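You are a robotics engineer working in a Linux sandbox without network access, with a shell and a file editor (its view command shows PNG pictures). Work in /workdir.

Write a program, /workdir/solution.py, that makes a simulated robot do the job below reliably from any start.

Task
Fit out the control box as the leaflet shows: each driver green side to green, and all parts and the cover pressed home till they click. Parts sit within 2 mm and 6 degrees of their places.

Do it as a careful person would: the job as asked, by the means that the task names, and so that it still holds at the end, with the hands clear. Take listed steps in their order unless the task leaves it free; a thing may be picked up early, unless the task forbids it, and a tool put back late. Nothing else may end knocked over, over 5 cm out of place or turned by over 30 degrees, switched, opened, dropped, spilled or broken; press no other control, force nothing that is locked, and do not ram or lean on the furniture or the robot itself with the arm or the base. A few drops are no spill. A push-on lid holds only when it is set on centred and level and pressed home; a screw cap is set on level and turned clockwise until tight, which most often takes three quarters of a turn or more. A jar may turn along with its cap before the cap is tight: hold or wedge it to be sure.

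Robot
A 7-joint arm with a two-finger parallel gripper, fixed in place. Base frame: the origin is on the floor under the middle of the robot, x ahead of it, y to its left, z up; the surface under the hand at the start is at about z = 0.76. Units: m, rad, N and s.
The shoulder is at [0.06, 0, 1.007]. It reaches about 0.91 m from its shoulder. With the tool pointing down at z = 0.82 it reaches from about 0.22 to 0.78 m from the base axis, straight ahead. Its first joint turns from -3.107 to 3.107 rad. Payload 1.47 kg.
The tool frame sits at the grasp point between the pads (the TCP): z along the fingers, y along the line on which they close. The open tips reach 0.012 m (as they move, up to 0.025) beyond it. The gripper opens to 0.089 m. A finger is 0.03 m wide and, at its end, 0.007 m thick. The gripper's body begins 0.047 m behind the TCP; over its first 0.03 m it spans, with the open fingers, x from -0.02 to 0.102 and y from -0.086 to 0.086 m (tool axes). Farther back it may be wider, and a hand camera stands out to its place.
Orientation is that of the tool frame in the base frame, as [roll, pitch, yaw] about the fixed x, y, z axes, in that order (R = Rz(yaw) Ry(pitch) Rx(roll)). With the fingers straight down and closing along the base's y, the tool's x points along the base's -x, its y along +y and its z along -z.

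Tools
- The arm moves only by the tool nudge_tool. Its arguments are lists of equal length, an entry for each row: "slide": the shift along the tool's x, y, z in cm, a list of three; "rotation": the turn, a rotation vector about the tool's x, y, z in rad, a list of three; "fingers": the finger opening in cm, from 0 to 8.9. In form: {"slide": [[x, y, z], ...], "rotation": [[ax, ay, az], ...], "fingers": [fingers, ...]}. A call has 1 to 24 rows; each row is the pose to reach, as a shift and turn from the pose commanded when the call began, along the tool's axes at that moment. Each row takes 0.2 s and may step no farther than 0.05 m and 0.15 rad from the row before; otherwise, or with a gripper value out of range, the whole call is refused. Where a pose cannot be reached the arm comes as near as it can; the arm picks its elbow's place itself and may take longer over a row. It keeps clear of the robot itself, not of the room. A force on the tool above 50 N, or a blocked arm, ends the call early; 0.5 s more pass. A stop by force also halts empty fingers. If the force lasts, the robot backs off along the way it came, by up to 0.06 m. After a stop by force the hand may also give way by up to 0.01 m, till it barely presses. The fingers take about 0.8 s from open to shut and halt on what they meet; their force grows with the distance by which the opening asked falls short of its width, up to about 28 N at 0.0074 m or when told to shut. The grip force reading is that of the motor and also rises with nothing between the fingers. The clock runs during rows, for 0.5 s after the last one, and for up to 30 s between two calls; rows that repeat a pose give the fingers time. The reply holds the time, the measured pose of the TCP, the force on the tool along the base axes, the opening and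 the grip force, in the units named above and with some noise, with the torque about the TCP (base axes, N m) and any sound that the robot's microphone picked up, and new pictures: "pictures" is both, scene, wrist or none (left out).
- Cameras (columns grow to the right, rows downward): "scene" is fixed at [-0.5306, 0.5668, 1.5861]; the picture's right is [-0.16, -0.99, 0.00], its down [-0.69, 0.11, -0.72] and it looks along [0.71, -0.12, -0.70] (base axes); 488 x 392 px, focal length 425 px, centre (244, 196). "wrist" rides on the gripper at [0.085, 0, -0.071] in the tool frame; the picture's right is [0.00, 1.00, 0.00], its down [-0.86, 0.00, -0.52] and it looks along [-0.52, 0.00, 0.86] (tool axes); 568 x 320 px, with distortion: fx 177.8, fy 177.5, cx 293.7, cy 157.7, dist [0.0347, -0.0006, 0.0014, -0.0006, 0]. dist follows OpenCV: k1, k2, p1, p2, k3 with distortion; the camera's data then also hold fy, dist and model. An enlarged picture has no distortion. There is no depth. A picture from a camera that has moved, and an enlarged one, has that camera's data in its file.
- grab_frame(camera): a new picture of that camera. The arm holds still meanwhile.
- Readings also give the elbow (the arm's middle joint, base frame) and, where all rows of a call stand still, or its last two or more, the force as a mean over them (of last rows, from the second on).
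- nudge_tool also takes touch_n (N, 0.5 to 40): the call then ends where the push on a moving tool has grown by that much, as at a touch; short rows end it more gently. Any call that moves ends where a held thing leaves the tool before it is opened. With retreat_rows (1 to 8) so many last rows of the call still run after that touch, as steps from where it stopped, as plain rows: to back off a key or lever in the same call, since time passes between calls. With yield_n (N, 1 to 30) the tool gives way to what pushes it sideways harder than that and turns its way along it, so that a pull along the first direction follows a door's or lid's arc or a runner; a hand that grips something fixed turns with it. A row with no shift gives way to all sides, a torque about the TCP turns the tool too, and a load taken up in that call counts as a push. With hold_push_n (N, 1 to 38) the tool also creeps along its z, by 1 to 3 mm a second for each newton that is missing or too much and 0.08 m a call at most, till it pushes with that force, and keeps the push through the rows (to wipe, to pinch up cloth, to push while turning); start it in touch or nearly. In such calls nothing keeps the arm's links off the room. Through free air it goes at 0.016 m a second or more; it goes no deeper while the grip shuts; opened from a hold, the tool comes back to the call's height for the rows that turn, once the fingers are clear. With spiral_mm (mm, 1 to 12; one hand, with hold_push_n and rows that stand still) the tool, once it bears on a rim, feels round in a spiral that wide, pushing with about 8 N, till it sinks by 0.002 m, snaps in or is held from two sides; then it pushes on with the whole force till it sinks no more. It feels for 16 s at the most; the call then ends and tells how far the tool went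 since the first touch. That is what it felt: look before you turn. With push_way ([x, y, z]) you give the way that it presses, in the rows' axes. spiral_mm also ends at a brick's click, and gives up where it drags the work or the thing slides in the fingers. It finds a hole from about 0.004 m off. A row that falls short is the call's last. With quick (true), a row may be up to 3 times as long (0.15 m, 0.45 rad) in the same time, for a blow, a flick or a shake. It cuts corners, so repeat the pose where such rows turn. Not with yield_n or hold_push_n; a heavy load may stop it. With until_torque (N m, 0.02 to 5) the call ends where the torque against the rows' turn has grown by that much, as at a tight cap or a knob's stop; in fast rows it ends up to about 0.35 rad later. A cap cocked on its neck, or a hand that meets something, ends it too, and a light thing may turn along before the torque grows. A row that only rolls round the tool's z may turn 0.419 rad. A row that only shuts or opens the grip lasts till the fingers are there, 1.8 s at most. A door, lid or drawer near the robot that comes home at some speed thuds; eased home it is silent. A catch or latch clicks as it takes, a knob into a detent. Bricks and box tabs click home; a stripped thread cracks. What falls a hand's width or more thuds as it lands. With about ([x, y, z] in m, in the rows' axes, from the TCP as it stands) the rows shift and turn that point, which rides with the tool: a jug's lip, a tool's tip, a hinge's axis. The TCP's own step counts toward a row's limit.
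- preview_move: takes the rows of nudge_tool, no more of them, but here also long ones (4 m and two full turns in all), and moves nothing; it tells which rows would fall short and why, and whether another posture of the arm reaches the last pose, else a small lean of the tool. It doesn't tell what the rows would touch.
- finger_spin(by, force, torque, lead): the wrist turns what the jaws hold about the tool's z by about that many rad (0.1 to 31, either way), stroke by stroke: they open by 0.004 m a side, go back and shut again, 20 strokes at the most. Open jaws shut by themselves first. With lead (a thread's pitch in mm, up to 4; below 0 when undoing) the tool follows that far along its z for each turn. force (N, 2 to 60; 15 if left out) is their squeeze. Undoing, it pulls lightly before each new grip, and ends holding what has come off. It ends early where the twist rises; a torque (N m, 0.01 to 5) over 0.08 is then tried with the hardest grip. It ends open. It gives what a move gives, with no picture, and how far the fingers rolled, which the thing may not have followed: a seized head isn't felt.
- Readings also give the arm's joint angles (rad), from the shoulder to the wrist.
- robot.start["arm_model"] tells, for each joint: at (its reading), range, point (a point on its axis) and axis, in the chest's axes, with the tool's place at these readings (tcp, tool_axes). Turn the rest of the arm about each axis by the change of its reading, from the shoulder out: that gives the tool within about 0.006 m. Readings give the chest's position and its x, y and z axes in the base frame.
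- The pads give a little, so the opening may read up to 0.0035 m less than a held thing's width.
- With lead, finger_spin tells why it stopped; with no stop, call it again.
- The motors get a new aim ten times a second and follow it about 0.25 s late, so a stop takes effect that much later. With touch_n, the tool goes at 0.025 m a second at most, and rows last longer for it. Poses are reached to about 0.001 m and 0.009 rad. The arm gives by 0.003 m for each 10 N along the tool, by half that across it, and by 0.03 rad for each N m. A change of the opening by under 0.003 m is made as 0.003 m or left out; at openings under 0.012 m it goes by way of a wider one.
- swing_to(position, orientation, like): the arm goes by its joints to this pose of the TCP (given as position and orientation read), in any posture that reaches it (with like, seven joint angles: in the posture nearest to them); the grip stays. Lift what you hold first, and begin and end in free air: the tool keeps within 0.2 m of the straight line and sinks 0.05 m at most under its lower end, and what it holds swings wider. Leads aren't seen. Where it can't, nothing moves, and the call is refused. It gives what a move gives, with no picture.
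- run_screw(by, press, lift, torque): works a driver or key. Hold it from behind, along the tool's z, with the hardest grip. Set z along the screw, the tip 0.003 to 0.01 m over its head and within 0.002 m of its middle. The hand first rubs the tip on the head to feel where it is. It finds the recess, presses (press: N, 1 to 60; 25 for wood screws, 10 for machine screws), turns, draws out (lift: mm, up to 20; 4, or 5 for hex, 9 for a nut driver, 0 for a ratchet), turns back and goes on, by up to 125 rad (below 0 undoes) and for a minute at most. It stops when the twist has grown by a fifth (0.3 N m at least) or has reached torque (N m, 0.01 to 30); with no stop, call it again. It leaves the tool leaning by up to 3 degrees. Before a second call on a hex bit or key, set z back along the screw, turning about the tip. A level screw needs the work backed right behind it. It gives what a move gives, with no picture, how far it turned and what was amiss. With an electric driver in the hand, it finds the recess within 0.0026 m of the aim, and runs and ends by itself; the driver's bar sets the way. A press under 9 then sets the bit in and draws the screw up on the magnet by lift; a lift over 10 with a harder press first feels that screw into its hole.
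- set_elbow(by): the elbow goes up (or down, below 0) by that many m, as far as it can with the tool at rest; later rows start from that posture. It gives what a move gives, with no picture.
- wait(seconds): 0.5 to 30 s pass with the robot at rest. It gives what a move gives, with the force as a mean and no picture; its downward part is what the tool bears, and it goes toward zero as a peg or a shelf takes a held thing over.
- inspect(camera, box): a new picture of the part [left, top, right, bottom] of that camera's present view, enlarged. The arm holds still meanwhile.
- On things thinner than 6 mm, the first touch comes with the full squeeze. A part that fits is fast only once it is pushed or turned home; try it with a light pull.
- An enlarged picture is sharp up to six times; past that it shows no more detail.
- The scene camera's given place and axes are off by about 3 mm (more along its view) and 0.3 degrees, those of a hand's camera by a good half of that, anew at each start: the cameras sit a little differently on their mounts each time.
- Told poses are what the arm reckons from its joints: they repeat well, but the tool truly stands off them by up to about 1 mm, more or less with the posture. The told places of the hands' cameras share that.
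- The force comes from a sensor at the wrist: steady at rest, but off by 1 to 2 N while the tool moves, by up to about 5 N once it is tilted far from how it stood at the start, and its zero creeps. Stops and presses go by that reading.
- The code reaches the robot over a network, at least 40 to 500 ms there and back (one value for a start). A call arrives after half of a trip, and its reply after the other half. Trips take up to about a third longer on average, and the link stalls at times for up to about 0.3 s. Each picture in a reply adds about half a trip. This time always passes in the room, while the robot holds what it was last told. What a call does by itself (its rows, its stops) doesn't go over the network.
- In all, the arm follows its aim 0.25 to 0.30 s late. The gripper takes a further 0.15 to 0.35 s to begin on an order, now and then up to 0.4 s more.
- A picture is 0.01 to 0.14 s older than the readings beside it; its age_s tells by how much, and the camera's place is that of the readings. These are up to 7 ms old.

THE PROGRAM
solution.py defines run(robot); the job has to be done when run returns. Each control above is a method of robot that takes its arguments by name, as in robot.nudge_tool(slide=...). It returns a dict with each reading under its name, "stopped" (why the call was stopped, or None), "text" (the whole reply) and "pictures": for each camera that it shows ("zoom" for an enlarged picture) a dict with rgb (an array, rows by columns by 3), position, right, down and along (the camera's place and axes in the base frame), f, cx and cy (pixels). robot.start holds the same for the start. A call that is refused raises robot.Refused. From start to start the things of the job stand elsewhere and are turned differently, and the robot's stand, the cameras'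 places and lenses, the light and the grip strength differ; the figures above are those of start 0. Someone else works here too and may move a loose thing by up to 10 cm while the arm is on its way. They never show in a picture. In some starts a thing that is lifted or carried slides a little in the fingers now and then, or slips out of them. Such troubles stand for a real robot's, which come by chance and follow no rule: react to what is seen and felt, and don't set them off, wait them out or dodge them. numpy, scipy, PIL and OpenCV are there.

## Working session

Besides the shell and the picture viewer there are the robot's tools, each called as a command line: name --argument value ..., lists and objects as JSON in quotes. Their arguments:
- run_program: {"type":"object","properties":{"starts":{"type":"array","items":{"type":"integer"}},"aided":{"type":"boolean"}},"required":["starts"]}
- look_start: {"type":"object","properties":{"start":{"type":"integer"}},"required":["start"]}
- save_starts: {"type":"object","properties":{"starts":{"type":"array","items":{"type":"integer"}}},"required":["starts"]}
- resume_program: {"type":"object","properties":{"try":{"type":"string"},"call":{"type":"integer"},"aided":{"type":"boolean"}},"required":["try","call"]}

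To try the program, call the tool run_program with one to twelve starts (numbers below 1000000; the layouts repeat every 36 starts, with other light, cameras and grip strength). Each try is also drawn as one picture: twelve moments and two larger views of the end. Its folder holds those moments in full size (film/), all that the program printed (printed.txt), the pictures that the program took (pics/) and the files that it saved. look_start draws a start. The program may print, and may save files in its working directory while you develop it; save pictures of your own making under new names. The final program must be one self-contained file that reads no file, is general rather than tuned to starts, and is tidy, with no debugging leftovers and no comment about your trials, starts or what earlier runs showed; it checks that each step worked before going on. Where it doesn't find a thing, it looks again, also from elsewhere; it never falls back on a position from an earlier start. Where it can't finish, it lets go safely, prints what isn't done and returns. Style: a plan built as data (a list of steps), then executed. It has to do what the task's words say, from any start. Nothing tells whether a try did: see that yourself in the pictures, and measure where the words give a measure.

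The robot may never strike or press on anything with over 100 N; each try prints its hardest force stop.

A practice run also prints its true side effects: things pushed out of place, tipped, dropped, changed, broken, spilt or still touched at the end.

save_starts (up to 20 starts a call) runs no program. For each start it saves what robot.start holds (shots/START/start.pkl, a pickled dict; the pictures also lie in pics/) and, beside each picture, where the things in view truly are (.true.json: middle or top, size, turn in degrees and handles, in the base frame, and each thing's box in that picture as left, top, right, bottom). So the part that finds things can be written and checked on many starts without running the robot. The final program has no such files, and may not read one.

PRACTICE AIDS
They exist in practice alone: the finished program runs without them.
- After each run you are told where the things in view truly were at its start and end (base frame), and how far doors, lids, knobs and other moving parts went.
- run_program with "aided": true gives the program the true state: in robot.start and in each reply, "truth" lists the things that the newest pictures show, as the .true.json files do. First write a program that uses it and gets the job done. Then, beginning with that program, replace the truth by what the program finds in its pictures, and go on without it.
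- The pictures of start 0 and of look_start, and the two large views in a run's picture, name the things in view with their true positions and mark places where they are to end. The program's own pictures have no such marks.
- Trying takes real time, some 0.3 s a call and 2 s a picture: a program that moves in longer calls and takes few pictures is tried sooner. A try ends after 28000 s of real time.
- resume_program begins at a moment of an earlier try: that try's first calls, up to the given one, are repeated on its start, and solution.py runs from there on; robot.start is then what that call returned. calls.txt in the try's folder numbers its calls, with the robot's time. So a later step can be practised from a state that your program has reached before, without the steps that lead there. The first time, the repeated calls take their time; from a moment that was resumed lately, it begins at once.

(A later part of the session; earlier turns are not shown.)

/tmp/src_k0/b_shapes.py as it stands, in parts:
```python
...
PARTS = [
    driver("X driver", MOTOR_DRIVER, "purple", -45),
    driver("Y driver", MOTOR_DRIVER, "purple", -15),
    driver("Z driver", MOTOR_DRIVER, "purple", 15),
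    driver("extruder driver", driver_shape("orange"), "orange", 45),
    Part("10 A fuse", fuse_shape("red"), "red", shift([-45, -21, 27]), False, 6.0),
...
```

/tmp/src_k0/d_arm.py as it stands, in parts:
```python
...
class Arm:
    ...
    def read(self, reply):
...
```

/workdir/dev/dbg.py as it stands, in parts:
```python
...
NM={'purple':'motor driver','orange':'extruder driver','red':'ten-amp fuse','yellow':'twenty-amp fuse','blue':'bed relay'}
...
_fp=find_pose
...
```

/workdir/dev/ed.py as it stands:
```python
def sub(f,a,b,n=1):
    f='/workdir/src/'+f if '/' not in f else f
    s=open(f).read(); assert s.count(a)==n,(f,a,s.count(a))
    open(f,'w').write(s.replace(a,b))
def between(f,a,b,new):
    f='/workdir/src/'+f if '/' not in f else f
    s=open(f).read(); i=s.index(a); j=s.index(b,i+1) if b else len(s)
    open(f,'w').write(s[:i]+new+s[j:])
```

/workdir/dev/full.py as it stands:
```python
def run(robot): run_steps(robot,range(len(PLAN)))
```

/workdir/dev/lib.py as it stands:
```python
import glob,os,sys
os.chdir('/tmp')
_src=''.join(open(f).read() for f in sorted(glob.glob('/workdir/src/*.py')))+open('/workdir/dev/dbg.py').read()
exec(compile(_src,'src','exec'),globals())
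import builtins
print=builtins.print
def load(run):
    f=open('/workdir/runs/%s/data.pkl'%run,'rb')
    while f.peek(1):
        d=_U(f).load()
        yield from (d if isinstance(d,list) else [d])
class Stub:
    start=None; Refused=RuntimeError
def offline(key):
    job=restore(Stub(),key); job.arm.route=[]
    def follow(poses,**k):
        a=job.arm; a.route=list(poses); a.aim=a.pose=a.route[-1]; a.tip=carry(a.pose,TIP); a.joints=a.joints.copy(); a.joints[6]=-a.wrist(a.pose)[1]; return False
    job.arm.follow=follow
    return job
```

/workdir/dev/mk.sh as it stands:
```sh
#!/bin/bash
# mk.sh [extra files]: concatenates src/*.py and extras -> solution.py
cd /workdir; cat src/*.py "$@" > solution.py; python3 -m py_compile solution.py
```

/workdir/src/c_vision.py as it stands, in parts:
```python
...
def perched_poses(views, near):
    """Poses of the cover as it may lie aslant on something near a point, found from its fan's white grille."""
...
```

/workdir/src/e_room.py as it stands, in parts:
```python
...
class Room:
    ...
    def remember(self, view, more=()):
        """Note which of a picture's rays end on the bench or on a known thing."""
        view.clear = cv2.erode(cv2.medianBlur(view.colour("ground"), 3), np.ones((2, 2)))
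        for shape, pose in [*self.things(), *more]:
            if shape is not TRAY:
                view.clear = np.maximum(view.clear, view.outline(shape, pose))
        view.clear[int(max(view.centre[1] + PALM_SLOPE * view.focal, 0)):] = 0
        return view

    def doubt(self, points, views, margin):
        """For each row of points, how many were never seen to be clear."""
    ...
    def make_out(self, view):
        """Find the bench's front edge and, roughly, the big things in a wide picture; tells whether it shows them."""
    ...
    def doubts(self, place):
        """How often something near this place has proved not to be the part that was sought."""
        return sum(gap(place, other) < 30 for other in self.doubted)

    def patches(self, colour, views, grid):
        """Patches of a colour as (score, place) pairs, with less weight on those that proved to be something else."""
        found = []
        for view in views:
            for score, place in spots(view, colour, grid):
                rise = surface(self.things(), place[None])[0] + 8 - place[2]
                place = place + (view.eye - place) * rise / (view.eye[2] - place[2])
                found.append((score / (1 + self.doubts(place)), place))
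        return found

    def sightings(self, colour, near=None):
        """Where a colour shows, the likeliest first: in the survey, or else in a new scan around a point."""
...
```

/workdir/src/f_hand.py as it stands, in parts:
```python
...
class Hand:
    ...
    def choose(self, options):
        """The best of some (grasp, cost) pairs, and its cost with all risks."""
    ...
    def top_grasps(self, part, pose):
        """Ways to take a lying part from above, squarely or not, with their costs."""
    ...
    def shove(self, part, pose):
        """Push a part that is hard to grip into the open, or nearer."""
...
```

run_program --starts '[95,131,109,111,113,115,117,119,121,123,126,127]' --aided true

```text
start 95: the program ran to its end; ended at 122 s after 65 calls; force stops 0; side effects: none; picture: runs/048_start95/film.png
truly, at the start (base frame, m): control box middle [0.661, 0.028, 0.774], turned -91.0 degrees; motor driver middle [0.712, 0.268, 0.767], turned -12.0 degrees; motor driver middle [0.537, -0.018, 0.767], turned 148.0 degrees; motor driver middle [0.527, 0.241, 0.767], turned 89.0 degrees; extruder driver middle [0.716, 0.366, 0.767], turned 55.0 degrees; ten-amp fuse middle [0.728, 0.161, 0.762], turned -152.0 degrees; twenty-amp fuse middle [0.532, 0.312, 0.762], turned 167.0 degrees; bed relay middle [0.757, 0.261, 0.768], turned 164.0 degrees; fan cover middle [0.679, -0.164, 0.789], turned 1.0 degrees
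truly, at the end (base frame, m): control box middle [0.661, 0.028, 0.774], turned -91.0 degrees; motor driver middle [0.712, 0.268, 0.767], turned -12.0 degrees; motor driver middle [0.537, -0.018, 0.767], turned 148.0 degrees; motor driver middle [0.527, 0.241, 0.767], turned 89.0 degrees; extruder driver middle [0.716, 0.366, 0.767], turned 55.0 degrees; ten-amp fuse middle [0.728, 0.161, 0.762], turned -152.0 degrees; twenty-amp fuse middle [0.532, 0.312, 0.762], turned 167.0 degrees; bed relay middle [0.757, 0.261, 0.768], turned 164.0 degrees; fan cover middle [0.679, -0.164, 0.789], turned 1.0 degrees; antistatic holder middle [0.642, 0.24, 0.766], turned -90.0 degrees; driver board middle [0.805, 0.24, 0.764], turned -82.0 degrees; solder reel middle [0.812, 0.34, 0.796], turned -90.0 degrees; soldering station power switch middle [0.86, 0.396, 0.819], turned to -12.0 degrees (shut -12.0, open 12.0); lithium cell middle [0.798, 0.119, 0.769], turned -85.0 degrees; plywood tag middle [0.895, 0.23, 0.762], turned -96.0 degrees; flux brush middle [0.765, 0.04, 0.769], turned -90.0 degrees
truly, parts that move: test cradle clamp turns from 0 (shut) to 105 (open) degrees: 105 at the start, 105 to 105 on the way, 105 at the end; soldering station power switch turns from -12 (shut) to 12 (open) degrees: -12 at the start, -12 to -12 on the way, -12 at the end; soldering station heat dial turns from 0 (shut) to 180 (open) degrees: 0 at the start, 0 to 0 on the way, 0 at the end

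start 131: the program ran to its end; ended at 126 s after 68 calls; force stops 0; side effects: none; picture: runs/048_start131/film.png
truly, at the start (base frame, m): control box middle [0.661, 0.028, 0.774], turned -91.0 degrees; motor driver middle [0.712, 0.268, 0.767], turned -12.0 degrees; motor driver middle [0.537, -0.018, 0.767], turned 148.0 degrees; motor driver middle [0.527, 0.241, 0.767], turned 89.0 degrees; extruder driver middle [0.716, 0.366, 0.767], turned 55.0 degrees; ten-amp fuse middle [0.728, 0.161, 0.762], turned -152.0 degrees; twenty-amp fuse middle [0.532, 0.312, 0.762], turned 167.0 degrees; bed relay middle [0.757, 0.261, 0.768], turned 164.0 degrees; fan cover middle [0.679, -0.164, 0.789], turned 1.0 degrees; tweezers middle [0.77, -0.335, 0.763], turned -2.0 degrees
truly, at the end (base frame, m): control box middle [0.661, 0.028, 0.774], turned -91.0 degrees; motor driver middle [0.712, 0.268, 0.767], turned -12.0 degrees; motor driver middle [0.537, -0.018, 0.767], turned 148.0 degrees; motor driver middle [0.527, 0.241, 0.767], turned 89.0 degrees; extruder driver middle [0.716, 0.366, 0.767], turned 55.0 degrees; ten-amp fuse middle [0.728, 0.161, 0.762], turned -152.0 degrees; twenty-amp fuse middle [0.532, 0.312, 0.762], turned 167.0 degrees; bed relay middle [0.757, 0.261, 0.768], turned 164.0 degrees; fan cover middle [0.679, -0.164, 0.789], turned 1.0 degrees; antistatic holder middle [0.642, 0.24, 0.766], turned -90.0 degrees; solder reel middle [0.812, 0.34, 0.796], turned -90.0 degrees; driver board middle [0.805, 0.24, 0.764], turned -82.0 degrees; soldering station power switch middle [0.86, 0.396, 0.819], turned to -12.0 degrees (shut -12.0, open 12.0); lithium cell middle [0.798, 0.119, 0.769], turned -85.0 degrees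; plywood tag middle [0.895, 0.23, 0.762], turned -96.0 degrees; soldering station middle [0.924, 0.44, 0.805], turned -90.0 degrees
truly, parts that move: test cradle clamp turns from 0 (shut) to 105 (open) degrees: 105 at the start, 105 to 105 on the way, 105 at the end; bench power supply volts dial turns from 0 (shut) to 270 (open) degrees: 0 at the start, 0 to 0 on the way, 0 at the end; soldering station power switch turns from -12 (shut) to 12 (open) degrees: -12 at the start, -12 to -12 on the way, -12 at the end; soldering station heat dial turns from 0 (shut) to 180 (open) degrees: 0 at the start, 0 to 0 on the way, 0 at the end

start 109: the program ran to its end; ended at 118 s after 66 calls; force stops 0; side effects: none; picture: runs/048_start109/film.png
truly, at the start (base frame, m): control box middle [0.605, 0.101, 0.774], turned -93.0 degrees; motor driver middle [0.69, 0.312, 0.767], turned -78.0 degrees; motor driver middle [0.495, 0.101, 0.767], turned 134.0 degrees; motor driver middle [0.505, 0.243, 0.767], turned 16.0 degrees; extruder driver middle [0.719, 0.209, 0.767], turned -1.0 degrees; ten-amp fuse middle [0.474, 0.002, 0.762], turned 174.0 degrees; twenty-amp fuse middle [0.496, 0.046, 0.762], turned 161.0 degrees; bed relay middle [0.716, 0.266, 0.768], turned 14.0 degrees; fan cover middle [0.577, -0.121, 0.789], turned 59.0 degrees
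truly, at the end (base frame, m): control box middle [0.605, 0.101, 0.774], turned -93.0 degrees; motor driver middle [0.69, 0.312, 0.767], turned -78.0 degrees; motor driver middle [0.495, 0.101, 0.767], turned 134.0 degrees; motor driver middle [0.505, 0.243, 0.767], turned 16.0 degrees; extruder driver middle [0.719, 0.209, 0.767], turned -1.0 degrees; ten-amp fuse middle [0.474, 0.002, 0.762], turned 174.0 degrees; twenty-amp fuse middle [0.496, 0.046, 0.762], turned 161.0 degrees; bed relay middle [0.716, 0.266, 0.768], turned 14.0 degrees; fan cover middle [0.577, -0.121, 0.789], turned 59.0 degrees; lithium cell middle [0.748, 0.169, 0.769], turned -85.0 degrees; flux brush middle [0.715, 0.09, 0.769], turned -90.0 degrees; lithium cell middle [0.811, 0.159, 0.769], turned -85.0 degrees; test cradle clamp middle [0.8, 0.057, 0.847], turned to 105.0 degrees (shut 0.0, open 105.0); driver board middle [0.755, 0.29, 0.764], turned -82.0 degrees; antistatic holder middle [0.592, 0.29, 0.766], turned -90.0 degrees; plywood tag middle [0.845, 0.28, 0.762], turned -96.0 degrees
truly, parts that move: test cradle clamp turns from 0 (shut) to 105 (open) degrees: 105 at the start, 105 to 105 on the way, 105 at the end; soldering station power switch turns from -12 (shut) to 12 (open) degrees: -12 at the start, -12 to -12 on the way, -12 at the end; soldering station heat dial turns from 0 (shut) to 180 (open) degrees: 0 at the start, 0 to 0 on the way, 0 at the end

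start 111: the program ran to its end; ended at 157 s after 67 calls; force stops 0; side effects: none; picture: runs/048_start111/film.png
truly, at the start (base frame, m): control box middle [0.672, 0.05, 0.774], turned 178.0 degrees; motor driver middle [0.557, 0.244, 0.767], turned -48.0 degrees; motor driver middle [0.691, 0.317, 0.771], turned 35.0 degrees; motor driver middle [0.736, 0.246, 0.767], turned -122.0 degrees; extruder driver middle [0.771, -0.071, 0.767], turned 107.0 degrees; ten-amp fuse middle [0.688, 0.28, 0.767], turned 48.0 degrees; twenty-amp fuse middle [0.52, -0.004, 0.762], turned 128.0 degrees; bed relay middle [0.558, 0.099, 0.768], turned -37.0 degrees; fan cover middle [0.613, -0.121, 0.789], turned -163.0 degrees; tweezers middle [0.77, -0.335, 0.763], turned -2.0 degrees; sensor board middle [0.785, -0.21, 0.764], turned -85.0 degrees
truly, at the end (base frame, m): control box middle [0.672, 0.05, 0.774], turned 178.0 degrees; motor driver middle [0.557, 0.244, 0.767], turned -48.0 degrees; motor driver middle [0.736, 0.246, 0.767], turned -122.0 degrees; ten-amp fuse middle [0.688, 0.28, 0.767], turned 48.0 degrees; twenty-amp fuse middle [0.52, -0.004, 0.762], turned 128.0 degrees; bed relay middle [0.558, 0.099, 0.768], turned -37.0 degrees; fan cover middle [0.613, -0.121, 0.789], turned -163.0 degrees; antistatic holder middle [0.643, 0.236, 0.766], turned -86.0 degrees; flux brush middle [0.765, 0.04, 0.769], turned -90.0 degrees; lithium cell middle [0.798, 0.119, 0.769], turned -85.0 degrees; driver board middle [0.805, 0.24, 0.764], turned -82.0 degrees; lithium cell middle [0.861, 0.109, 0.769], turned -85.0 degrees; test cradle clamp middle [0.85, 0.007, 0.847], turned to 105.0 degrees (shut 0.0, open 105.0); control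 box leaflet middle [0.644, 0.566, 0.893], turned -86.0 degrees; plywood tag middle [0.895, 0.23, 0.762], turned -96.0 degrees; test cradle middle [0.855, -0.06, 0.776], turned -90.0 degrees
truly, parts that move: test cradle clamp turns from 0 (shut) to 105 (open) degrees: 105 at the start, 105 to 105 on the way, 105 at the end; soldering station power switch turns from -12 (shut) to 12 (open) degrees: -12 at the start, -12 to -12 on the way, -12 at the end; soldering station heat dial turns from 0 (shut) to 180 (open) degrees: 0 at the start, 0 to 0 on the way, 0 at the end

start 113: the program ran to its end; ended at 117 s after 66 calls; force stops 0; side effects: none; picture: runs/048_start113/film.png
truly, at the start (base frame, m): control box middle [0.621, 0.073, 0.774], turned -158.0 degrees; motor driver middle [0.571, 0.243, 0.767], turned 13.0 degrees; motor driver middle [0.637, 0.226, 0.772], turned -37.0 degrees; motor driver middle [0.542, 0.294, 0.767], turned -113.0 degrees; extruder driver middle [0.764, 0.275, 0.767], turned -10.0 degrees; ten-amp fuse middle [0.713, 0.272, 0.762], turned 140.0 degrees; twenty-amp fuse middle [0.537, 0.214, 0.762], turned 23.0 degrees; bed relay middle [0.723, 0.196, 0.768], turned -47.0 degrees; fan cover middle [0.59, -0.112, 0.789], turned -79.0 degrees
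truly, at the end (base frame, m): control box middle [0.621, 0.073, 0.774], turned -158.0 degrees; motor driver middle [0.571, 0.243, 0.767], turned 13.0 degrees; motor driver middle [0.637, 0.226, 0.772], turned -37.0 degrees; motor driver middle [0.542, 0.294, 0.767], turned -113.0 degrees; extruder driver middle [0.764, 0.275, 0.767], turned -10.0 degrees; ten-amp fuse middle [0.713, 0.272, 0.762], turned 140.0 degrees; twenty-amp fuse middle [0.537, 0.214, 0.762], turned 23.0 degrees; bed relay middle [0.723, 0.196, 0.768], turned -47.0 degrees; fan cover middle [0.59, -0.112, 0.789], turned -79.0 degrees; antistatic holder middle [0.642, 0.29, 0.766], turned -90.0 degrees; lithium cell middle [0.798, 0.169, 0.769], turned -85.0 degrees; driver board middle [0.806, 0.29, 0.764], turned -82.0 degrees; flux brush middle [0.765, 0.09, 0.769], turned -90.0 degrees; solder reel middle [0.812, 0.39, 0.796], turned -90.0 degrees; plywood tag middle [0.895, 0.28, 0.762], turned -96.0 degrees; test cradle middle [0.855, -0.01, 0.776], turned -90.0 degrees
truly, parts that move: test cradle clamp turns from 0 (shut) to 105 (open) degrees: 105 at the start, 105 to 105 on the way, 105 at the end; soldering station power switch turns from -12 (shut) to 12 (open) degrees: -12 at the start, -12 to -12 on the way, -12 at the end

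start 115: the simulator could not run this start; take another

start 117: the simulator could not run this start; take another

start 119: the program ran to its end; ended at 152 s after 67 calls; force stops 0; side effects: none; picture: runs/048_start119/film.png
truly, at the start (base frame, m): control box middle [0.586, 0.058, 0.774], turned -3.0 degrees; motor driver middle [0.683, 0.345, 0.767], turned 77.0 degrees; motor driver middle [0.475, 0.361, 0.767], turned -108.0 degrees; motor driver middle [0.712, -0.065, 0.767], turned 89.0 degrees; extruder driver middle [0.488, 0.058, 0.767], turned -16.0 degrees; ten-amp fuse middle [0.697, 0.216, 0.762], turned -74.0 degrees; twenty-amp fuse middle [0.534, 0.265, 0.767], turned 27.0 degrees; bed relay middle [0.544, 0.377, 0.768], turned 121.0 degrees; fan cover middle [0.58, -0.103, 0.789], turned -76.0 degrees; flux brush middle [0.715, 0.09, 0.769], turned -90.0 degrees; test cradle clamp middle [0.8, 0.057, 0.847], turned to 105.0 degrees (shut 0.0, open 105.0); antistatic holder middle [0.555, 0.234, 0.766], turned -83.0 degrees; sensor board middle [0.735, -0.16, 0.764], turned -85.0 degrees; lithium cell middle [0.748, 0.169, 0.769], turned -85.0 degrees; test cradle middle [0.805, -0.01, 0.776], turned -90.0 degrees; black banana plug middle [0.843, 0.01, 0.793], turned -90.0 degrees
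truly, at the end (base frame, m): control box middle [0.586, 0.058, 0.774], turned -3.0 degrees; motor driver middle [0.683, 0.345, 0.767], turned 77.0 degrees; motor driver middle [0.475, 0.361, 0.767], turned -108.0 degrees; extruder driver middle [0.488, 0.058, 0.767], turned -16.0 degrees; twenty-amp fuse middle [0.534, 0.265, 0.767], turned 27.0 degrees; bed relay middle [0.544, 0.377, 0.768], turned 121.0 degrees; fan cover middle [0.58, -0.103, 0.789], turned -76.0 degrees; antistatic holder middle [0.555, 0.234, 0.766], turned -83.0 degrees; driver board middle [0.755, 0.29, 0.764], turned -82.0 degrees; lithium cell middle [0.748, 0.169, 0.769], turned -85.0 degrees; lithium cell middle [0.811, 0.159, 0.769], turned -85.0 degrees; plywood tag middle [0.845, 0.28, 0.762], turned -96.0 degrees; control box leaflet middle [0.595, 0.633, 0.893], turned -88.0 degrees; soldering station middle [0.874, 0.49, 0.805], turned -90.0 degrees
truly, parts that move: test cradle clamp turns from 0 (shut) to 105 (open) degrees: 105 at the start, 105 to 105 on the way, 105 at the end; soldering station power switch turns from -12 (shut) to 12 (open) degrees: -12 at the start, -12 to -12 on the way, -12 at the end

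start 121: the program ran to its end; ended at 111 s after 66 calls; force stops 0; side effects: none; picture: runs/048_start121/film.png
truly, at the start (base frame, m): control box middle [0.607, -0.06, 0.774], turned -90.0 degrees; motor driver middle [0.767, -0.045, 0.767], turned 63.0 degrees; motor driver middle [0.52, 0.033, 0.767], turned 40.0 degrees; motor driver middle [0.519, 0.111, 0.767], turned 17.0 degrees; extruder driver middle [0.493, 0.218, 0.767], turned 78.0 degrees; twenty-amp fuse middle [0.586, -0.194, 0.762], turned 175.0 degrees; bed relay middle [0.494, -0.04, 0.768], turned 123.0 degrees; fan cover middle [0.558, -0.325, 0.789], turned -21.0 degrees
truly, at the end (base frame, m): control box middle [0.607, -0.06, 0.774], turned -90.0 degrees; motor driver middle [0.767, -0.045, 0.767], turned 63.0 degrees; motor driver middle [0.52, 0.033, 0.767], turned 40.0 degrees; motor driver middle [0.519, 0.111, 0.767], turned 17.0 degrees; extruder driver middle [0.493, 0.218, 0.767], turned 78.0 degrees; bed relay middle [0.494, -0.04, 0.768], turned 123.0 degrees; fan cover middle [0.558, -0.325, 0.789], turned -21.0 degrees; antistatic holder middle [0.592, 0.14, 0.766], turned -90.0 degrees; flux brush middle [0.715, -0.06, 0.769], turned -90.0 degrees; lithium cell middle [0.748, 0.019, 0.769], turned -85.0 degrees; test cradle clamp middle [0.8, -0.093, 0.847], turned to 105.0 degrees (shut 0.0, open 105.0); sensor board middle [0.735, -0.31, 0.764], turned -85.0 degrees; test cradle middle [0.805, -0.16, 0.776], turned -90.0 degrees; lithium cell middle [0.811, 0.009, 0.769], turned -85.0 degrees; driver board middle [0.755, 0.14, 0.764], turned -82.0 degrees
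truly, parts that move: test cradle clamp turns from 0 (shut) to 105 (open) degrees: 105 at the start, 105 to 105 on the way, 105 at the end; soldering station power switch turns from -12 (shut) to 12 (open) degrees: -12 at the start, -12 to -12 on the way, -12 at the end; soldering station heat dial turns from 0 (shut) to 180 (open) degrees: 0 at the start, 0 to 0 on the way, 0 at the end

start 123: the simulator could not run this start; take another

start 126: the program ran to its end; ended at 135 s after 66 calls; force stops 0; side effects: none; picture: runs/048_start126/film.png
truly, at the start (base frame, m): control box middle [0.581, 0.031, 0.774], turned -85.0 degrees; motor driver middle [0.655, 0.271, 0.768], turned 120.0 degrees; motor driver middle [0.45, 0.251, 0.767], turned 10.0 degrees; motor driver middle [0.529, 0.336, 0.768], turned 69.0 degrees; extruder driver middle [0.442, 0.326, 0.767], turned 79.0 degrees; ten-amp fuse middle [0.499, 0.023, 0.762], turned -58.0 degrees; twenty-amp fuse middle [0.424, 0.008, 0.762], turned -180.0 degrees; bed relay middle [0.629, 0.217, 0.768], turned 59.0 degrees; fan cover middle [0.535, -0.232, 0.789], turned 109.0 degrees; sensor board middle [0.685, -0.21, 0.764], turned -85.0 degrees; tweezers middle [0.67, -0.335, 0.763], turned -2.0 degrees; test cradle clamp middle [0.75, 0.007, 0.847], turned to 105.0 degrees (shut 0.0, open 105.0)
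truly, at the end (base frame, m): control box middle [0.581, 0.031, 0.774], turned -85.0 degrees; motor driver middle [0.655, 0.271, 0.768], turned 120.0 degrees; motor driver middle [0.45, 0.251, 0.767], turned 10.0 degrees; motor driver middle [0.529, 0.336, 0.768], turned 69.0 degrees; extruder driver middle [0.442, 0.326, 0.767], turned 79.0 degrees; ten-amp fuse middle [0.499, 0.023, 0.762], turned -58.0 degrees; twenty-amp fuse middle [0.424, 0.008, 0.762], turned -180.0 degrees; bed relay middle [0.629, 0.217, 0.768], turned 59.0 degrees; fan cover middle [0.535, -0.232, 0.789], turned 109.0 degrees; antistatic holder middle [0.542, 0.24, 0.766], turned -90.0 degrees; driver board middle [0.705, 0.24, 0.764], turned -82.0 degrees; lithium cell middle [0.698, 0.119, 0.769], turned -85.0 degrees; flux brush middle [0.665, 0.04, 0.769], turned -90.0 degrees; plywood tag middle [0.795, 0.23, 0.762], turned -96.0 degrees; lithium cell middle [0.761, 0.109, 0.769], turned -85.0 degrees; control box leaflet middle [0.533, 0.577, 0.893], turned -84.0 degrees
truly, parts that move: test cradle clamp turns from 0 (shut) to 105 (open) degrees: 105 at the start, 105 to 105 on the way, 105 at the end; soldering station power switch turns from -12 (shut) to 12 (open) degrees: -12 at the start, -12 to -12 on the way, -12 at the end; soldering station heat dial turns from 0 (shut) to 180 (open) degrees: 0 at the start, 0 to 0 on the way, 0 at the end

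start 127: the simulator could not run this start; take another
```

```bash
cd /workdir; free -m | head -2; pgrep -af python | head; ls -d runs/048*; for d in runs/048_*; do [ -f $d/log.txt ] && echo "$(basename $d): $(grep examine $d/log.txt | sed -E 's/.*\] (-?[0-9]\.[0-9]{2}) .*(err [^ ]*( WRONG)?) .*/\1(\2)/; s/err //' | tr '\n' ' ') $(grep -E '>>  |BUG|STOP' $d/log.txt | cut -c1-80| tr '\n' ' ')"; done
```

```text
               total        used        free      shared  buff/cache   available
Mem:            3984         276        3772          13         117        3707
runs/048_start109
runs/048_start111
runs/048_start113
runs/048_start115
runs/048_start117
runs/048_start119
runs/048_start121
runs/048_start123
runs/048_start126
runs/048_start127
runs/048_start131
runs/048_start95
048_start109: 0.52(0.6,0) 0.54(0.4,0) 0.49(0.2,0) 0.55(0.3,0) 0.50(0.5,3) 0.75(0.3,-1) 0.60(0.8,0)  
048_start111: 0.38(1.5,0) 0.41(0.4,0) 0.39(0.5,0) 0.45(0.4,0) 0.50(0.5,-1) 0.67(0.6,-1) 0.44(0.9,-0)  
048_start113: 0.43(0.5,0) 0.50(0.5,0) 0.39(0.7,0) 0.43(0.6,0) 0.54(0.3,-1) 0.74(0.1,-1) 0.49(1.2,1)  
048_start115: 0.40(1.5,0) 0.54(1.4,0)  
048_start117: 0.49(0.4,0) 0.51(0.2,0)  
048_start119: 0.42(0.5,0) 0.42(0.5,0) 0.48(0.6,0) 0.48(0.4,0) 0.61(0.7,-1) 0.69(0.3,-1) 0.50(1.3,0)  
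048_start121: 0.55(0.5,0) 0.51(0.5,0) 0.50(0.9,0) 0.56(0.2,0) 0.68(0.7,-1) 0.60(0.6,-1) 0.42(1.4,-0)  
048_start123: 0.40(0.8,0)  
048_start126: 0.40(0.8,1) 0.52(0.6,0) 0.31(0.2,1) 0.45(0.9,0) 0.62(0.7,-1) 0.70(0.7,-1) 0.51(0.6,0)  
048_start127: 0.42(0.4,0) 0.46(0.6,0) 0.45(0.5,0) 0.41(0.4,0)  
048_start131: 0.56(0.7,0) 0.49(0.8,0) 0.57(0.2,0) 0.29(1.0,0) 0.54(0.4,-1) 0.62(1.1,-1) 0.51(0.8,0)  
048_start95: 0.50(0.2,0) 0.54(0.7,0) 0.49(0.7,0) 0.37(0.7,0) 0.55(0.5,-1) 0.58(1.1,-1) 0.49(1.0,3)  
```

```bash
cd /workdir; for s in 115 117 123 127; do d=runs/048_start$s; echo "## $s: $(ls $d | tr '\n' ' ')"; tail -2 $d/log.txt | cut -c1-140; tail -2 $d/calls.txt 2>/dev/null; tail -c 300 $d/printed.txt 2>/dev/null; stat -c '%y' $d/log.txt; done; for s in 95 131 109 111 113 119 121 126; do stat -c "$s %y" runs/048_start$s/log.txt; done; uptime
```

```text
## 115: data.pkl log.txt ov.npy pics printed.txt solution.py 
  examine [672. 290. 768.] 0.54 [674. 283. 768.] tilt 102 head 127 err 1.4,0 pic 1
>> Z driver
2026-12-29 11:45:15.515100473 +0000
## 117: data.pkl log.txt ov.npy pics printed.txt solution.py 
  examine [592.  26. 768.] 0.51 [589.  32. 768.] tilt 102 head -63 err 0.2,0 pic 1
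>> Z driver
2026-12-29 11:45:16.395100515 +0000
## 123: data.pkl log.txt ov.npy pics printed.txt solution.py 
  examine [674.  90. 768.] 0.40 [677.  97. 768.] tilt 102 head -114 err 0.8,0 pic 0
>> Y driver
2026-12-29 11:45:23.635100861 +0000
## 127: data.pkl log.txt ov.npy pics printed.txt solution.py 
  examine [647.   1. 773.] 0.41 [652.  -3. 773.] tilt 102 head 136 err 0.4,0 pic 3
>> 10 A fuse
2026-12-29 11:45:42.519101764 +0000
95 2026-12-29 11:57:00.399134171 +0000
131 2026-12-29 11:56:49.115133632 +0000
109 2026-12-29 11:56:55.923133957 +0000
111 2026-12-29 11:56:49.487133649 +0000
113 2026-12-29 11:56:32.367132831 +0000
119 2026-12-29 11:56:39.339133164 +0000
121 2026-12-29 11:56:06.831131610 +0000
126 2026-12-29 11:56:47.507133555 +0000
 12:15:38 up 10:31,  0 users,  load average: 0.00, 0.64, 4.97
```

run_program --starts '[115,123]' --aided true

```text
start 115: the program ran to its end; ended at 107 s after 66 calls; force stops 0; side effects: none; picture: runs/049_start115/film.png
truly, at the start (base frame, m): control box middle [0.539, -0.037, 0.774], turned 168.0 degrees; motor driver middle [0.652, 0.064, 0.767], turned -112.0 degrees; motor driver middle [0.501, 0.312, 0.767], turned -156.0 degrees; motor driver middle [0.672, 0.287, 0.767], turned 127.0 degrees; extruder driver middle [0.476, 0.245, 0.767], turned -149.0 degrees; ten-amp fuse middle [0.642, -0.063, 0.762], turned 119.0 degrees; twenty-amp fuse middle [0.482, 0.146, 0.762], turned 121.0 degrees; bed relay middle [0.588, 0.064, 0.768], turned 60.0 degrees; fan cover middle [0.535, -0.276, 0.789], turned 84.0 degrees; antistatic holder middle [0.592, 0.24, 0.766], turned -90.0 degrees
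truly, at the end (base frame, m): control box middle [0.539, -0.037, 0.774], turned 168.0 degrees; motor driver middle [0.652, 0.064, 0.767], turned -112.0 degrees; motor driver middle [0.501, 0.312, 0.767], turned -156.0 degrees; extruder driver middle [0.476, 0.245, 0.767], turned -149.0 degrees; ten-amp fuse middle [0.642, -0.063, 0.762], turned 119.0 degrees; twenty-amp fuse middle [0.482, 0.146, 0.762], turned 121.0 degrees; bed relay middle [0.588, 0.064, 0.768], turned 60.0 degrees; fan cover middle [0.535, -0.276, 0.789], turned 84.0 degrees; antistatic holder middle [0.592, 0.24, 0.766], turned -90.0 degrees; flux brush middle [0.715, 0.04, 0.769], turned -90.0 degrees; lithium cell middle [0.748, 0.119, 0.769], turned -85.0 degrees; driver board middle [0.755, 0.24, 0.764], turned -82.0 degrees; test cradle clamp middle [0.8, 0.007, 0.847], turned to 105.0 degrees (shut 0.0, open 105.0); lithium cell middle [0.811, 0.109, 0.769], turned -85.0 degrees; test cradle middle [0.805, -0.06, 0.776], turned -90.0 degrees; black test lead middle [0.862, 0.001, 0.775]
truly, parts that move: test cradle clamp turns from 0 (shut) to 105 (open) degrees: 105 at the start, 105 to 105 on the way, 105 at the end; bench power supply volts dial turns from 0 (shut) to 270 (open) degrees: 0 at the start, 0 to 0 on the way, 0 at the end; soldering station power switch turns from -12 (shut) to 12 (open) degrees: -12 at the start, -12 to -12 on the way, -12 at the end

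start 123: the program ran to its end; ended at 95 s after 66 calls; force stops 0; side effects: none; picture: runs/049_start123/film.png
truly, at the start (base frame, m): control box middle [0.607, -0.023, 0.774], turned 3.0 degrees; motor driver middle [0.675, 0.091, 0.767], turned -114.0 degrees; motor driver middle [0.578, 0.093, 0.767], turned -52.0 degrees; motor driver middle [0.614, 0.093, 0.767], turned 139.0 degrees; extruder driver middle [0.674, 0.238, 0.767], turned -57.0 degrees; ten-amp fuse middle [0.468, 0.032, 0.762], turned -104.0 degrees; twenty-amp fuse middle [0.702, 0.182, 0.762], turned 71.0 degrees; bed relay middle [0.5, 0.268, 0.768], turned 51.0 degrees; fan cover middle [0.576, -0.192, 0.789], turned 38.0 degrees; antistatic holder middle [0.592, 0.24, 0.766], turned -90.0 degrees; flux brush middle [0.715, 0.04, 0.769], turned -90.0 degrees
truly, at the end (base frame, m): control box middle [0.607, -0.023, 0.774], turned 3.0 degrees; motor driver middle [0.675, 0.091, 0.767], turned -114.0 degrees; motor driver middle [0.578, 0.093, 0.767], turned -52.0 degrees; motor driver middle [0.614, 0.093, 0.767], turned 139.0 degrees; extruder driver middle [0.674, 0.238, 0.767], turned -57.0 degrees; ten-amp fuse middle [0.468, 0.032, 0.762], turned -104.0 degrees; twenty-amp fuse middle [0.702, 0.182, 0.762], turned 71.0 degrees; bed relay middle [0.5, 0.268, 0.768], turned 51.0 degrees; fan cover middle [0.576, -0.192, 0.789], turned 38.0 degrees; antistatic holder middle [0.592, 0.24, 0.766], turned -90.0 degrees; flux brush middle [0.715, 0.04, 0.769], turned -90.0 degrees; lithium cell middle [0.748, 0.119, 0.769], turned -85.0 degrees; driver board middle [0.755, 0.24, 0.764], turned -82.0 degrees; solder reel middle [0.762, 0.34, 0.796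], turned -90.0 degrees; lithium cell middle [0.811, 0.109, 0.769], turned -85.0 degrees; test cradle clamp middle [0.8, 0.007, 0.847], turned to 105.0 degrees (shut 0.0, open 105.0)
truly, parts that move: test cradle clamp turns from 0 (shut) to 105 (open) degrees: 105 at the start, 105 to 105 on the way, 105 at the end
```

```bash
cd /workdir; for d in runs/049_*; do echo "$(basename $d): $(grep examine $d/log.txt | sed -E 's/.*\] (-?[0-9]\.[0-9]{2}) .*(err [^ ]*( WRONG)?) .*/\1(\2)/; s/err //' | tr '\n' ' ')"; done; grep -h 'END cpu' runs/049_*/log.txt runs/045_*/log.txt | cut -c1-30
cat > /tmp/mem.py <<'EOF'
exec(open('/workdir/dev/lib.py').read())
import tracemalloc,resource
rss=lambda:resource.getrusage(0).ru_maxrss//1000
print('base',rss()); job=offline('31430_383'); print('loaded',rss(),len(job.room.views),len(job.room.details)); tracemalloc.start()
def t(n,f):
    tracemalloc.reset_peak(); a=tracemalloc.get_traced_memory()[0]; r=f(); b,p=tracemalloc.get_traced_memory(); print(n,'peak +%d kept +%d MB'%((p-a)/1e6,(b-a)/1e6),'rss',rss()); return r
room,hand=job.room,job.hand
for c in NM: t(c,lambda:room.sightings(c))
print({k:str(v.dtype) for k,v in room.details[0].maps.items() if v.dtype!=np.float32})
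t('stage',hand.choose_stage)
d=[d for d in load('046_start23') if d['kind']=='pose'][0]; part=PARTS[3]
s,pose=t('pose',lambda:_fp(part.shape,d['views'],d['near'],d['things'],[],[]))
t('grasp',lambda:hand.choose(hand.top_grasps(part,pose)))
job.arm.grip=lambda o:0; job.arm.feel=lambda *a:False
def sh():
    try: hand.shove(part,pose)
    except Trouble as e: print(e)
t('shove',sh)
t('perched',lambda:perched_poses(d['views'],d['near']))
t('make_out',lambda:room.make_out(room.views[0]))
EOF
python3 /tmp/mem.py
```

```text
049_start115: 0.43(1.4,0) 0.51(1.4,0) 0.58(1.3,0) 0.39(0.4,0) 0.57(1.5,-1) 0.63(1.4,-1) 0.44(0.9,0) 
049_start123: 0.39(0.9,0) 0.41(0.9,0) 0.50(0.5,0) 0.49(0.3,0) 0.60(0.6,-1) 0.60(0.9,-1) 0.51(0.9,0) 
>> END cpu 2 rss 253 [(-1, -1)
>> END cpu 2 rss 253 [(-1, -1)
>> END cpu 580 rss 658 [(-1, -
>> END cpu 104 rss 431 [(-1, -
>> END cpu 101 rss 438 [(-1, -
>> END cpu 168 rss 561 [(-1, -
>> END cpu 112 rss 433 [(-1, -
>> END cpu 125 rss 439 [(-1, -
base 82
loaded 207 10 4
purple peak +67 kept +46 MB rss 279
orange peak +20 kept +0 MB rss 279
red peak +20 kept +0 MB rss 279
yellow peak +20 kept +0 MB rss 279
blue peak +20 kept +0 MB rss 279
{}
stage peak +5 kept +0 MB rss 279
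pose peak +32 kept +26 MB rss 397
grasp peak +20 kept +0 MB rss 397
the hand came down on something
shove peak +25 kept +0 MB rss 397
perched peak +19 kept +1 MB rss 397
make_out peak +30 kept +13 MB rss 397
```

```bash
cd /workdir; python3 - <<'EOF'
exec(open('dev/ed.py').read())
sub('src/e_room.py','''0)):] = 0
        return view
''','''0)):] = 0
        view.maps.clear()
        return view
''')
sub('src/e_room.py','''                found.append((score / (1 + self.doubts(place)), place))
''','''                found.append((score / (1 + self.doubts(place)), place))
            view.maps.clear()
''')
EOF
python3 /tmp/mem.py | head -4; bash dev/mk.sh dev/dbg.py dev/full.py; awk 'length>120' src/*.py
```

```text
base 82
loaded 207 10 4
purple peak +32 kept +0 MB rss 245
orange peak +32 kept +0 MB rss 245
```

run_program --starts '[23,108,110,112,117,127]' --aided true

```text
start 23: the program ran to its end; ended at 2246 s after 972 calls; force stops 0; side effects: none; picture: runs/050_start23/film.png
truly, at the start (base frame, m): control box middle [0.661, 0.028, 0.774], turned -91.0 degrees; motor driver middle [0.712, 0.268, 0.767], turned -12.0 degrees; motor driver middle [0.537, -0.018, 0.767], turned 148.0 degrees; motor driver middle [0.527, 0.241, 0.767], turned 89.0 degrees; ten-amp fuse middle [0.728, 0.161, 0.762], turned -152.0 degrees; twenty-amp fuse middle [0.532, 0.312, 0.762], turned 167.0 degrees; bed relay middle [0.757, 0.261, 0.768], turned 164.0 degrees; fan cover middle [0.679, -0.164, 0.789], turned 1.0 degrees; antistatic holder middle [0.642, 0.24, 0.766], turned -90.0 degrees; flux brush middle [0.765, 0.04, 0.769], turned -90.0 degrees
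truly, at the end (base frame, m): control box middle [0.661, 0.028, 0.774], turned -91.0 degrees; motor driver middle [0.686, 0.013, 0.792], turned -91.0 degrees; motor driver middle [0.687, 0.043, 0.792], turned -91.0 degrees; motor driver middle [0.687, 0.073, 0.792], turned -91.0 degrees; extruder driver middle [0.686, -0.017, 0.792], turned -91.0 degrees; ten-amp fuse middle [0.641, 0.073, 0.79], turned -91.0 degrees; bed relay middle [0.64, 0.012, 0.797], turned 89.0 degrees; fan cover middle [0.661, 0.028, 0.806], turned 89.0 degrees; flux brush middle [0.765, 0.04, 0.769], turned -90.0 degrees; test cradle clamp middle [0.85, 0.007, 0.847], turned to 105.0 degrees (shut 0.0, open 105.0); lithium cell middle [0.798, 0.119, 0.769], turned -85.0 degrees; test cradle middle [0.855, -0.06, 0.776], turned -90.0 degrees; lithium cell middle [0.861, 0.109, 0.769], turned -85.0 degrees; antistatic holder middle [0.642, 0.24, 0.766], turned -90.0 degrees; black test lead middle [0.912, 0.001, 0.775]; driver board middle [0.805, 0.24, 0.764], turned -82.0 degrees
truly, parts that move: test cradle clamp turns from 0 (shut) to 105 (open) degrees: 105 at the start, 105 to 105 on the way, 105 at the end; bench power supply volts dial turns from 0 (shut) to 270 (open) degrees: 0 at the start, 0 to 0 on the way, 0 at the end; heat gun trigger slides from 0 (shut) to 8 (open) mm: -0 at the start, -0 to -0 on the way, -0 at the end

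start 108: the program ran to its end; ended at 5906 s after 2627 calls; force stops 1, the hardest at 50 N; side effects: none; picture: runs/050_start108/film.png
truly, at the start (base frame, m): control box middle [0.481, 0.289, 0.774], turned -41.0 degrees; motor driver middle [0.391, 0.234, 0.767], turned 50.0 degrees; motor driver middle [0.159, 0.446, 0.767], turned 176.0 degrees; motor driver middle [0.563, 0.233, 0.767], turned 171.0 degrees; extruder driver middle [0.354, 0.297, 0.767], turned 59.0 degrees; ten-amp fuse middle [0.47, 0.438, 0.762], turned 22.0 degrees; twenty-amp fuse middle [0.338, 0.575, 0.762], turned -23.0 degrees; bed relay middle [0.362, 0.533, 0.768], turned 76.0 degrees; fan cover middle [0.644, 0.138, 0.789], turned 122.0 degrees; antistatic holder middle [0.319, 0.447, 0.766], turned -45.0 degrees
truly, at the end (base frame, m): control box middle [0.481, 0.289, 0.774], turned -41.0 degrees; motor driver middle [0.464, 0.337, 0.792], turned -41.0 degrees; motor driver middle [0.486, 0.318, 0.792], turned -41.0 degrees; extruder driver middle [0.354, 0.297, 0.767], turned 59.0 degrees; ten-amp fuse middle [0.47, 0.438, 0.762], turned 22.0 degrees; twenty-amp fuse middle [0.338, 0.575, 0.762], turned -23.0 degrees; bed relay middle [0.362, 0.533, 0.768], turned 76.0 degrees; fan cover middle [0.644, 0.138, 0.789], turned 122.0 degrees; flux brush middle [0.548, 0.393, 0.769], turned -45.0 degrees; lithium cell middle [0.515, 0.472, 0.769], turned -40.0 degrees; test cradle clamp middle [0.631, 0.43, 0.847], turned to 105.0 degrees (shut 0.0, open 105.0); antistatic holder middle [0.319, 0.447, 0.766], turned -45.0 degrees; lithium cell middle [0.566, 0.509, 0.769], turned -40.0 degrees; test cradle middle [0.682, 0.386, 0.776], turned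 -45.0 degrees; driver board middle [0.435, 0.562, 0.764], turned -37.0 degrees; black test lead middle [0.679, 0.469, 0.775]
truly, parts that move: test cradle clamp turns from 0 (shut) to 105 (open) degrees: 105 at the start, 105 to 105 on the way, 105 at the end; bench power supply volts dial turns from 0 (shut) to 270 (open) degrees: 0 at the start, 0 to 0 on the way, 0 at the end; soldering station power switch turns from -12 (shut) to 12 (open) degrees: -12 at the start, -12 to -12 on the way, -12 at the end; soldering station heat dial turns from 0 (shut) to 180 (open) degrees: 0 at the start, 0 to 0 on the way, 0 at the end; bench power supply power switch turns from -12 (shut) to 12 (open) degrees: -12 at the start, -12 to -12 on the way, -12 at the end; heat gun trigger slides from 0 (shut) to 8 (open) mm: -0 at the start, -0 to -0 on the way, -0 at the end; heat gun power switch turns from -12 (shut) to 12 (open) degrees: -12 at the start, -12 to -12 on the way, -12 at the end; reflow hot plate start button slides from 0 (shut) to 3 (open) mm: -0 at the start, -0 to -0 on the way, -0 at the end

start 110: the program ran to its end; ended at 1594 s after 879 calls; force stops 0; side effects: none; picture: runs/050_start110/film.png
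truly, at the start (base frame, m): control box middle [0.611, 0.025, 0.774], turned 75.0 degrees; motor driver middle [0.477, 0.246, 0.767], turned -27.0 degrees; motor driver middle [0.659, 0.267, 0.767], turned -96.0 degrees; motor driver middle [0.69, 0.193, 0.767], turned -14.0 degrees; extruder driver middle [0.509, 0.319, 0.767], turned 17.0 degrees; ten-amp fuse middle [0.529, 0.136, 0.762], turned -22.0 degrees; twenty-amp fuse middle [0.592, 0.213, 0.767], turned 71.0 degrees; bed relay middle [0.477, 0.068, 0.768], turned -152.0 degrees; fan cover middle [0.567, -0.178, 0.789], turned 102.0 degrees; antistatic holder middle [0.592, 0.24, 0.766], turned -90.0 degrees; flux brush middle [0.715, 0.04, 0.769], turned -90.0 degrees; test cradle clamp middle [0.8, 0.007, 0.847], turned to 105.0 degrees (shut 0.0, open 105.0); lithium cell middle [0.748, 0.119, 0.769], turned -85.0 degrees
truly, at the end (base frame, m): control box middle [0.61, 0.024, 0.774], turned 74.0 degrees; motor driver middle [0.574, -0.012, 0.792], turned 74.0 degrees; motor driver middle [0.582, 0.017, 0.792], turned 74.0 degrees; motor driver middle [0.59, 0.045, 0.792], turned 74.0 degrees; extruder driver middle [0.598, 0.074, 0.792], turned 74.0 degrees; ten-amp fuse middle [0.618, -0.025, 0.791], turned 75.0 degrees; twenty-amp fuse middle [0.626, 0.002, 0.79], turned -107.0 degrees; bed relay middle [0.635, 0.034, 0.797], turned -106.0 degrees; fan cover middle [0.61, 0.024, 0.806], turned 74.0 degrees; flux brush middle [0.715, 0.04, 0.769], turned -90.0 degrees; test cradle clamp middle [0.8, 0.007, 0.847], turned to 105.0 degrees (shut 0.0, open 105.0); lithium cell middle [0.748, 0.119, 0.769], turned -85.0 degrees; test cradle middle [0.805, -0.06, 0.776], turned -90.0 degrees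; lithium cell middle [0.811, 0.109, 0.769], turned -85.0 degrees; antistatic holder middle [0.593, 0.239, 0.766], turned -90.0 degrees; black test lead middle [0.862, 0.001, 0.775]
truly, parts that move: test cradle clamp turns from 0 (shut) to 105 (open) degrees: 105 at the start, 105 to 105 on the way, 105 at the end; soldering station heat dial turns from 0 (shut) to 180 (open) degrees: 0 at the start, 0 to 0 on the way, 0 at the end; heat gun trigger slides from 0 (shut) to 8 (open) mm: -0 at the start, -0 to -0 on the way, -0 at the end; soldering station power switch turns from -12 (shut) to 12 (open) degrees: -12 at the start, -12 to -12 on the way, -12 at the end

start 112: the program ran to its end; ended at 1336 s after 706 calls; force stops 0; side effects: none; picture: runs/050_start112/film.png
truly, at the start (base frame, m): control box middle [0.708, -0.086, 0.774], turned 0.0 degrees; motor driver middle [0.683, 0.192, 0.772], turned 137.0 degrees; motor driver middle [0.647, 0.087, 0.771], turned -61.0 degrees; motor driver middle [0.781, 0.15, 0.767], turned -114.0 degrees; extruder driver middle [0.63, -0.005, 0.767], turned -100.0 degrees; ten-amp fuse middle [0.588, -0.15, 0.762], turned -169.0 degrees; twenty-amp fuse middle [0.587, 0.177, 0.762], turned 51.0 degrees; bed relay middle [0.715, 0.011, 0.768], turned 13.0 degrees; fan cover middle [0.713, -0.294, 0.789], turned 99.0 degrees
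truly, at the end (base frame, m): control box middle [0.708, -0.086, 0.774], turned 0.0 degrees; motor driver middle [0.723, -0.061, 0.792], turned 0.0 degrees; motor driver middle [0.663, -0.06, 0.792], turned 0.0 degrees; motor driver middle [0.693, -0.061, 0.792], turned 0.0 degrees; extruder driver middle [0.753, -0.061, 0.792], turned 0.0 degrees; ten-amp fuse middle [0.663, -0.107, 0.79], turned 0.0 degrees; twenty-amp fuse middle [0.691, -0.106, 0.79], turned 0.0 degrees; bed relay middle [0.724, -0.107, 0.797], turned 180.0 degrees; fan cover middle [0.708, -0.086, 0.806], turned 0.0 degrees; flux brush middle [0.815, -0.01, 0.769], turned -90.0 degrees; test cradle clamp middle [0.9, -0.043, 0.847], turned to 105.0 degrees (shut 0.0, open 105.0); test cradle middle [0.905, -0.11, 0.776], turned -90.0 degrees; sensor board middle [0.835, -0.26, 0.764], turned -85.0 degrees; lithium cell middle [0.848, 0.069, 0.769], turned -85.0 degrees; black banana plug middle [0.943, -0.09, 0.793], turned -90.0 degrees; red banana plug middle [0.943, -0.13, 0.793], turned -90.0 degrees
truly, parts that move: test cradle clamp turns from 0 (shut) to 105 (open) degrees: 105 at the start, 105 to 105 on the way, 105 at the end; heat gun trigger slides from 0 (shut) to 8 (open) mm: -0 at the start, -0 to -0 on the way, -0 at the end

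start 117: the program ran to its end; ended at 1534 s after 794 calls; force stops 0; side effects: none; picture: runs/050_start117/film.png
truly, at the start (base frame, m): control box middle [0.658, -0.097, 0.774], turned -107.0 degrees; motor driver middle [0.536, 0.031, 0.767], turned -19.0 degrees; motor driver middle [0.743, 0.211, 0.767], turned -27.0 degrees; motor driver middle [0.592, 0.027, 0.767], turned -63.0 degrees; extruder driver middle [0.552, -0.092, 0.767], turned 63.0 degrees; ten-amp fuse middle [0.571, 0.089, 0.762], turned -6.0 degrees; twenty-amp fuse middle [0.753, 0.111, 0.762], turned 26.0 degrees; bed relay middle [0.714, 0.02, 0.768], turned 27.0 degrees; fan cover middle [0.658, -0.339, 0.789], turned 163.0 degrees; antistatic holder middle [0.642, 0.14, 0.766], turned -90.0 degrees
truly, at the end (base frame, m): control box middle [0.659, -0.097, 0.774], turned -107.0 degrees; motor driver middle [0.696, -0.062, 0.792], turned -107.0 degrees; motor driver middle [0.687, -0.09, 0.792], turned -107.0 degrees; motor driver middle [0.678, -0.119, 0.792], turned -107.0 degrees; extruder driver middle [0.669, -0.147, 0.792], turned -107.0 degrees; ten-amp fuse middle [0.652, -0.048, 0.79], turned 72.0 degrees; bed relay middle [0.634, -0.106, 0.797], turned -108.0 degrees; fan cover middle [0.659, -0.097, 0.806], turned -107.0 degrees; flux brush middle [0.765, -0.06, 0.769], turned -90.0 degrees; test cradle clamp middle [0.85, -0.093, 0.847], turned to 105.0 degrees (shut 0.0, open 105.0); lithium cell middle [0.798, 0.019, 0.769], turned -85.0 degrees; test cradle middle [0.855, -0.16, 0.776], turned -90.0 degrees; lithium cell middle [0.861, 0.009, 0.769], turned -85.0 degrees; antistatic holder middle [0.642, 0.14, 0.766], turned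 -90.0 degrees; black test lead middle [0.912, -0.099, 0.775]; sensor board middle [0.785, -0.31, 0.764], turned -85.0 degrees
truly, parts that move: test cradle clamp turns from 0 (shut) to 105 (open) degrees: 105 at the start, 105 to 105 on the way, 105 at the end; bench power supply volts dial turns from 0 (shut) to 270 (open) degrees: 0 at the start, 0 to 0 on the way, 0 at the end; bench power supply power switch turns from -12 (shut) to 12 (open) degrees: -12 at the start, -12 to -12 on the way, -12 at the end; soldering station power switch turns from -12 (shut) to 12 (open) degrees: -12 at the start, -12 to -12 on the way, -12 at the end; heat gun trigger slides from 0 (shut) to 8 (open) mm: -0 at the start, -0 to -0 on the way, -0 at the end; soldering station heat dial turns from 0 (shut) to 180 (open) degrees: 0 at the start, 0 to 0 on the way, 0 at the end

start 127: the program ran to its end; ended at 1400 s after 715 calls; force stops 0; side effects: none; picture: runs/050_start127/film.png
truly, at the start (base frame, m): control box middle [0.723, -0.121, 0.774], turned -91.0 degrees; motor driver middle [0.778, -0.014, 0.767], turned -97.0 degrees; motor driver middle [0.589, -0.029, 0.767], turned -77.0 degrees; motor driver middle [0.795, 0.163, 0.767], turned 71.0 degrees; extruder driver middle [0.648, 0.001, 0.772], turned 135.0 degrees; ten-amp fuse middle [0.6, -0.069, 0.762], turned -9.0 degrees; bed relay middle [0.601, 0.184, 0.768], turned 91.0 degrees; fan cover middle [0.705, -0.293, 0.789], turned -105.0 degrees; control box leaflet middle [0.693, 0.469, 0.893], turned -86.0 degrees
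truly, at the end (base frame, m): control box middle [0.708, -0.118, 0.774], turned -91.0 degrees; motor driver middle [0.733, -0.073, 0.792], turned -91.0 degrees; motor driver middle [0.733, -0.103, 0.792], turned -91.0 degrees; motor driver middle [0.732, -0.133, 0.792], turned -91.0 degrees; extruder driver middle [0.732, -0.163, 0.793], turned -90.0 degrees; ten-amp fuse middle [0.687, -0.073, 0.79], turned -90.0 degrees; bed relay middle [0.686, -0.134, 0.797], turned 90.0 degrees; fan cover middle [0.708, -0.118, 0.806], turned -91.0 degrees; flux brush middle [0.815, -0.11, 0.769], turned -90.0 degrees; test cradle clamp middle [0.9, -0.143, 0.847], turned to 105.0 degrees (shut 0.0, open 105.0); lithium cell middle [0.848, -0.031, 0.769], turned -85.0 degrees; antistatic holder middle [0.674, 0.088, 0.766], turned -86.0 degrees; test cradle middle [0.905, -0.21, 0.776], turned -90.0 degrees; lithium cell middle [0.911, -0.041, 0.769], turned -85.0 degrees; black banana plug middle [0.943, -0.19, 0.793], turned -90.0 degrees; red banana plug middle [0.943, -0.23, 0.793], turned -90.0 degrees
truly, parts that move: test cradle clamp turns from 0 (shut) to 105 (open) degrees: 105 at the start, 105 to 105 on the way, 105 at the end; bench power supply volts dial turns from 0 (shut) to 270 (open) degrees: 0 at the start, 0 to 0 on the way, 0 at the end; soldering station power switch turns from -12 (shut) to 12 (open) degrees: -12 at the start, -12 to -12 on the way, -12 at the end; soldering station heat dial turns from 0 (shut) to 180 (open) degrees: 0 at the start, 0 to 0 on the way, 0 at the end
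```

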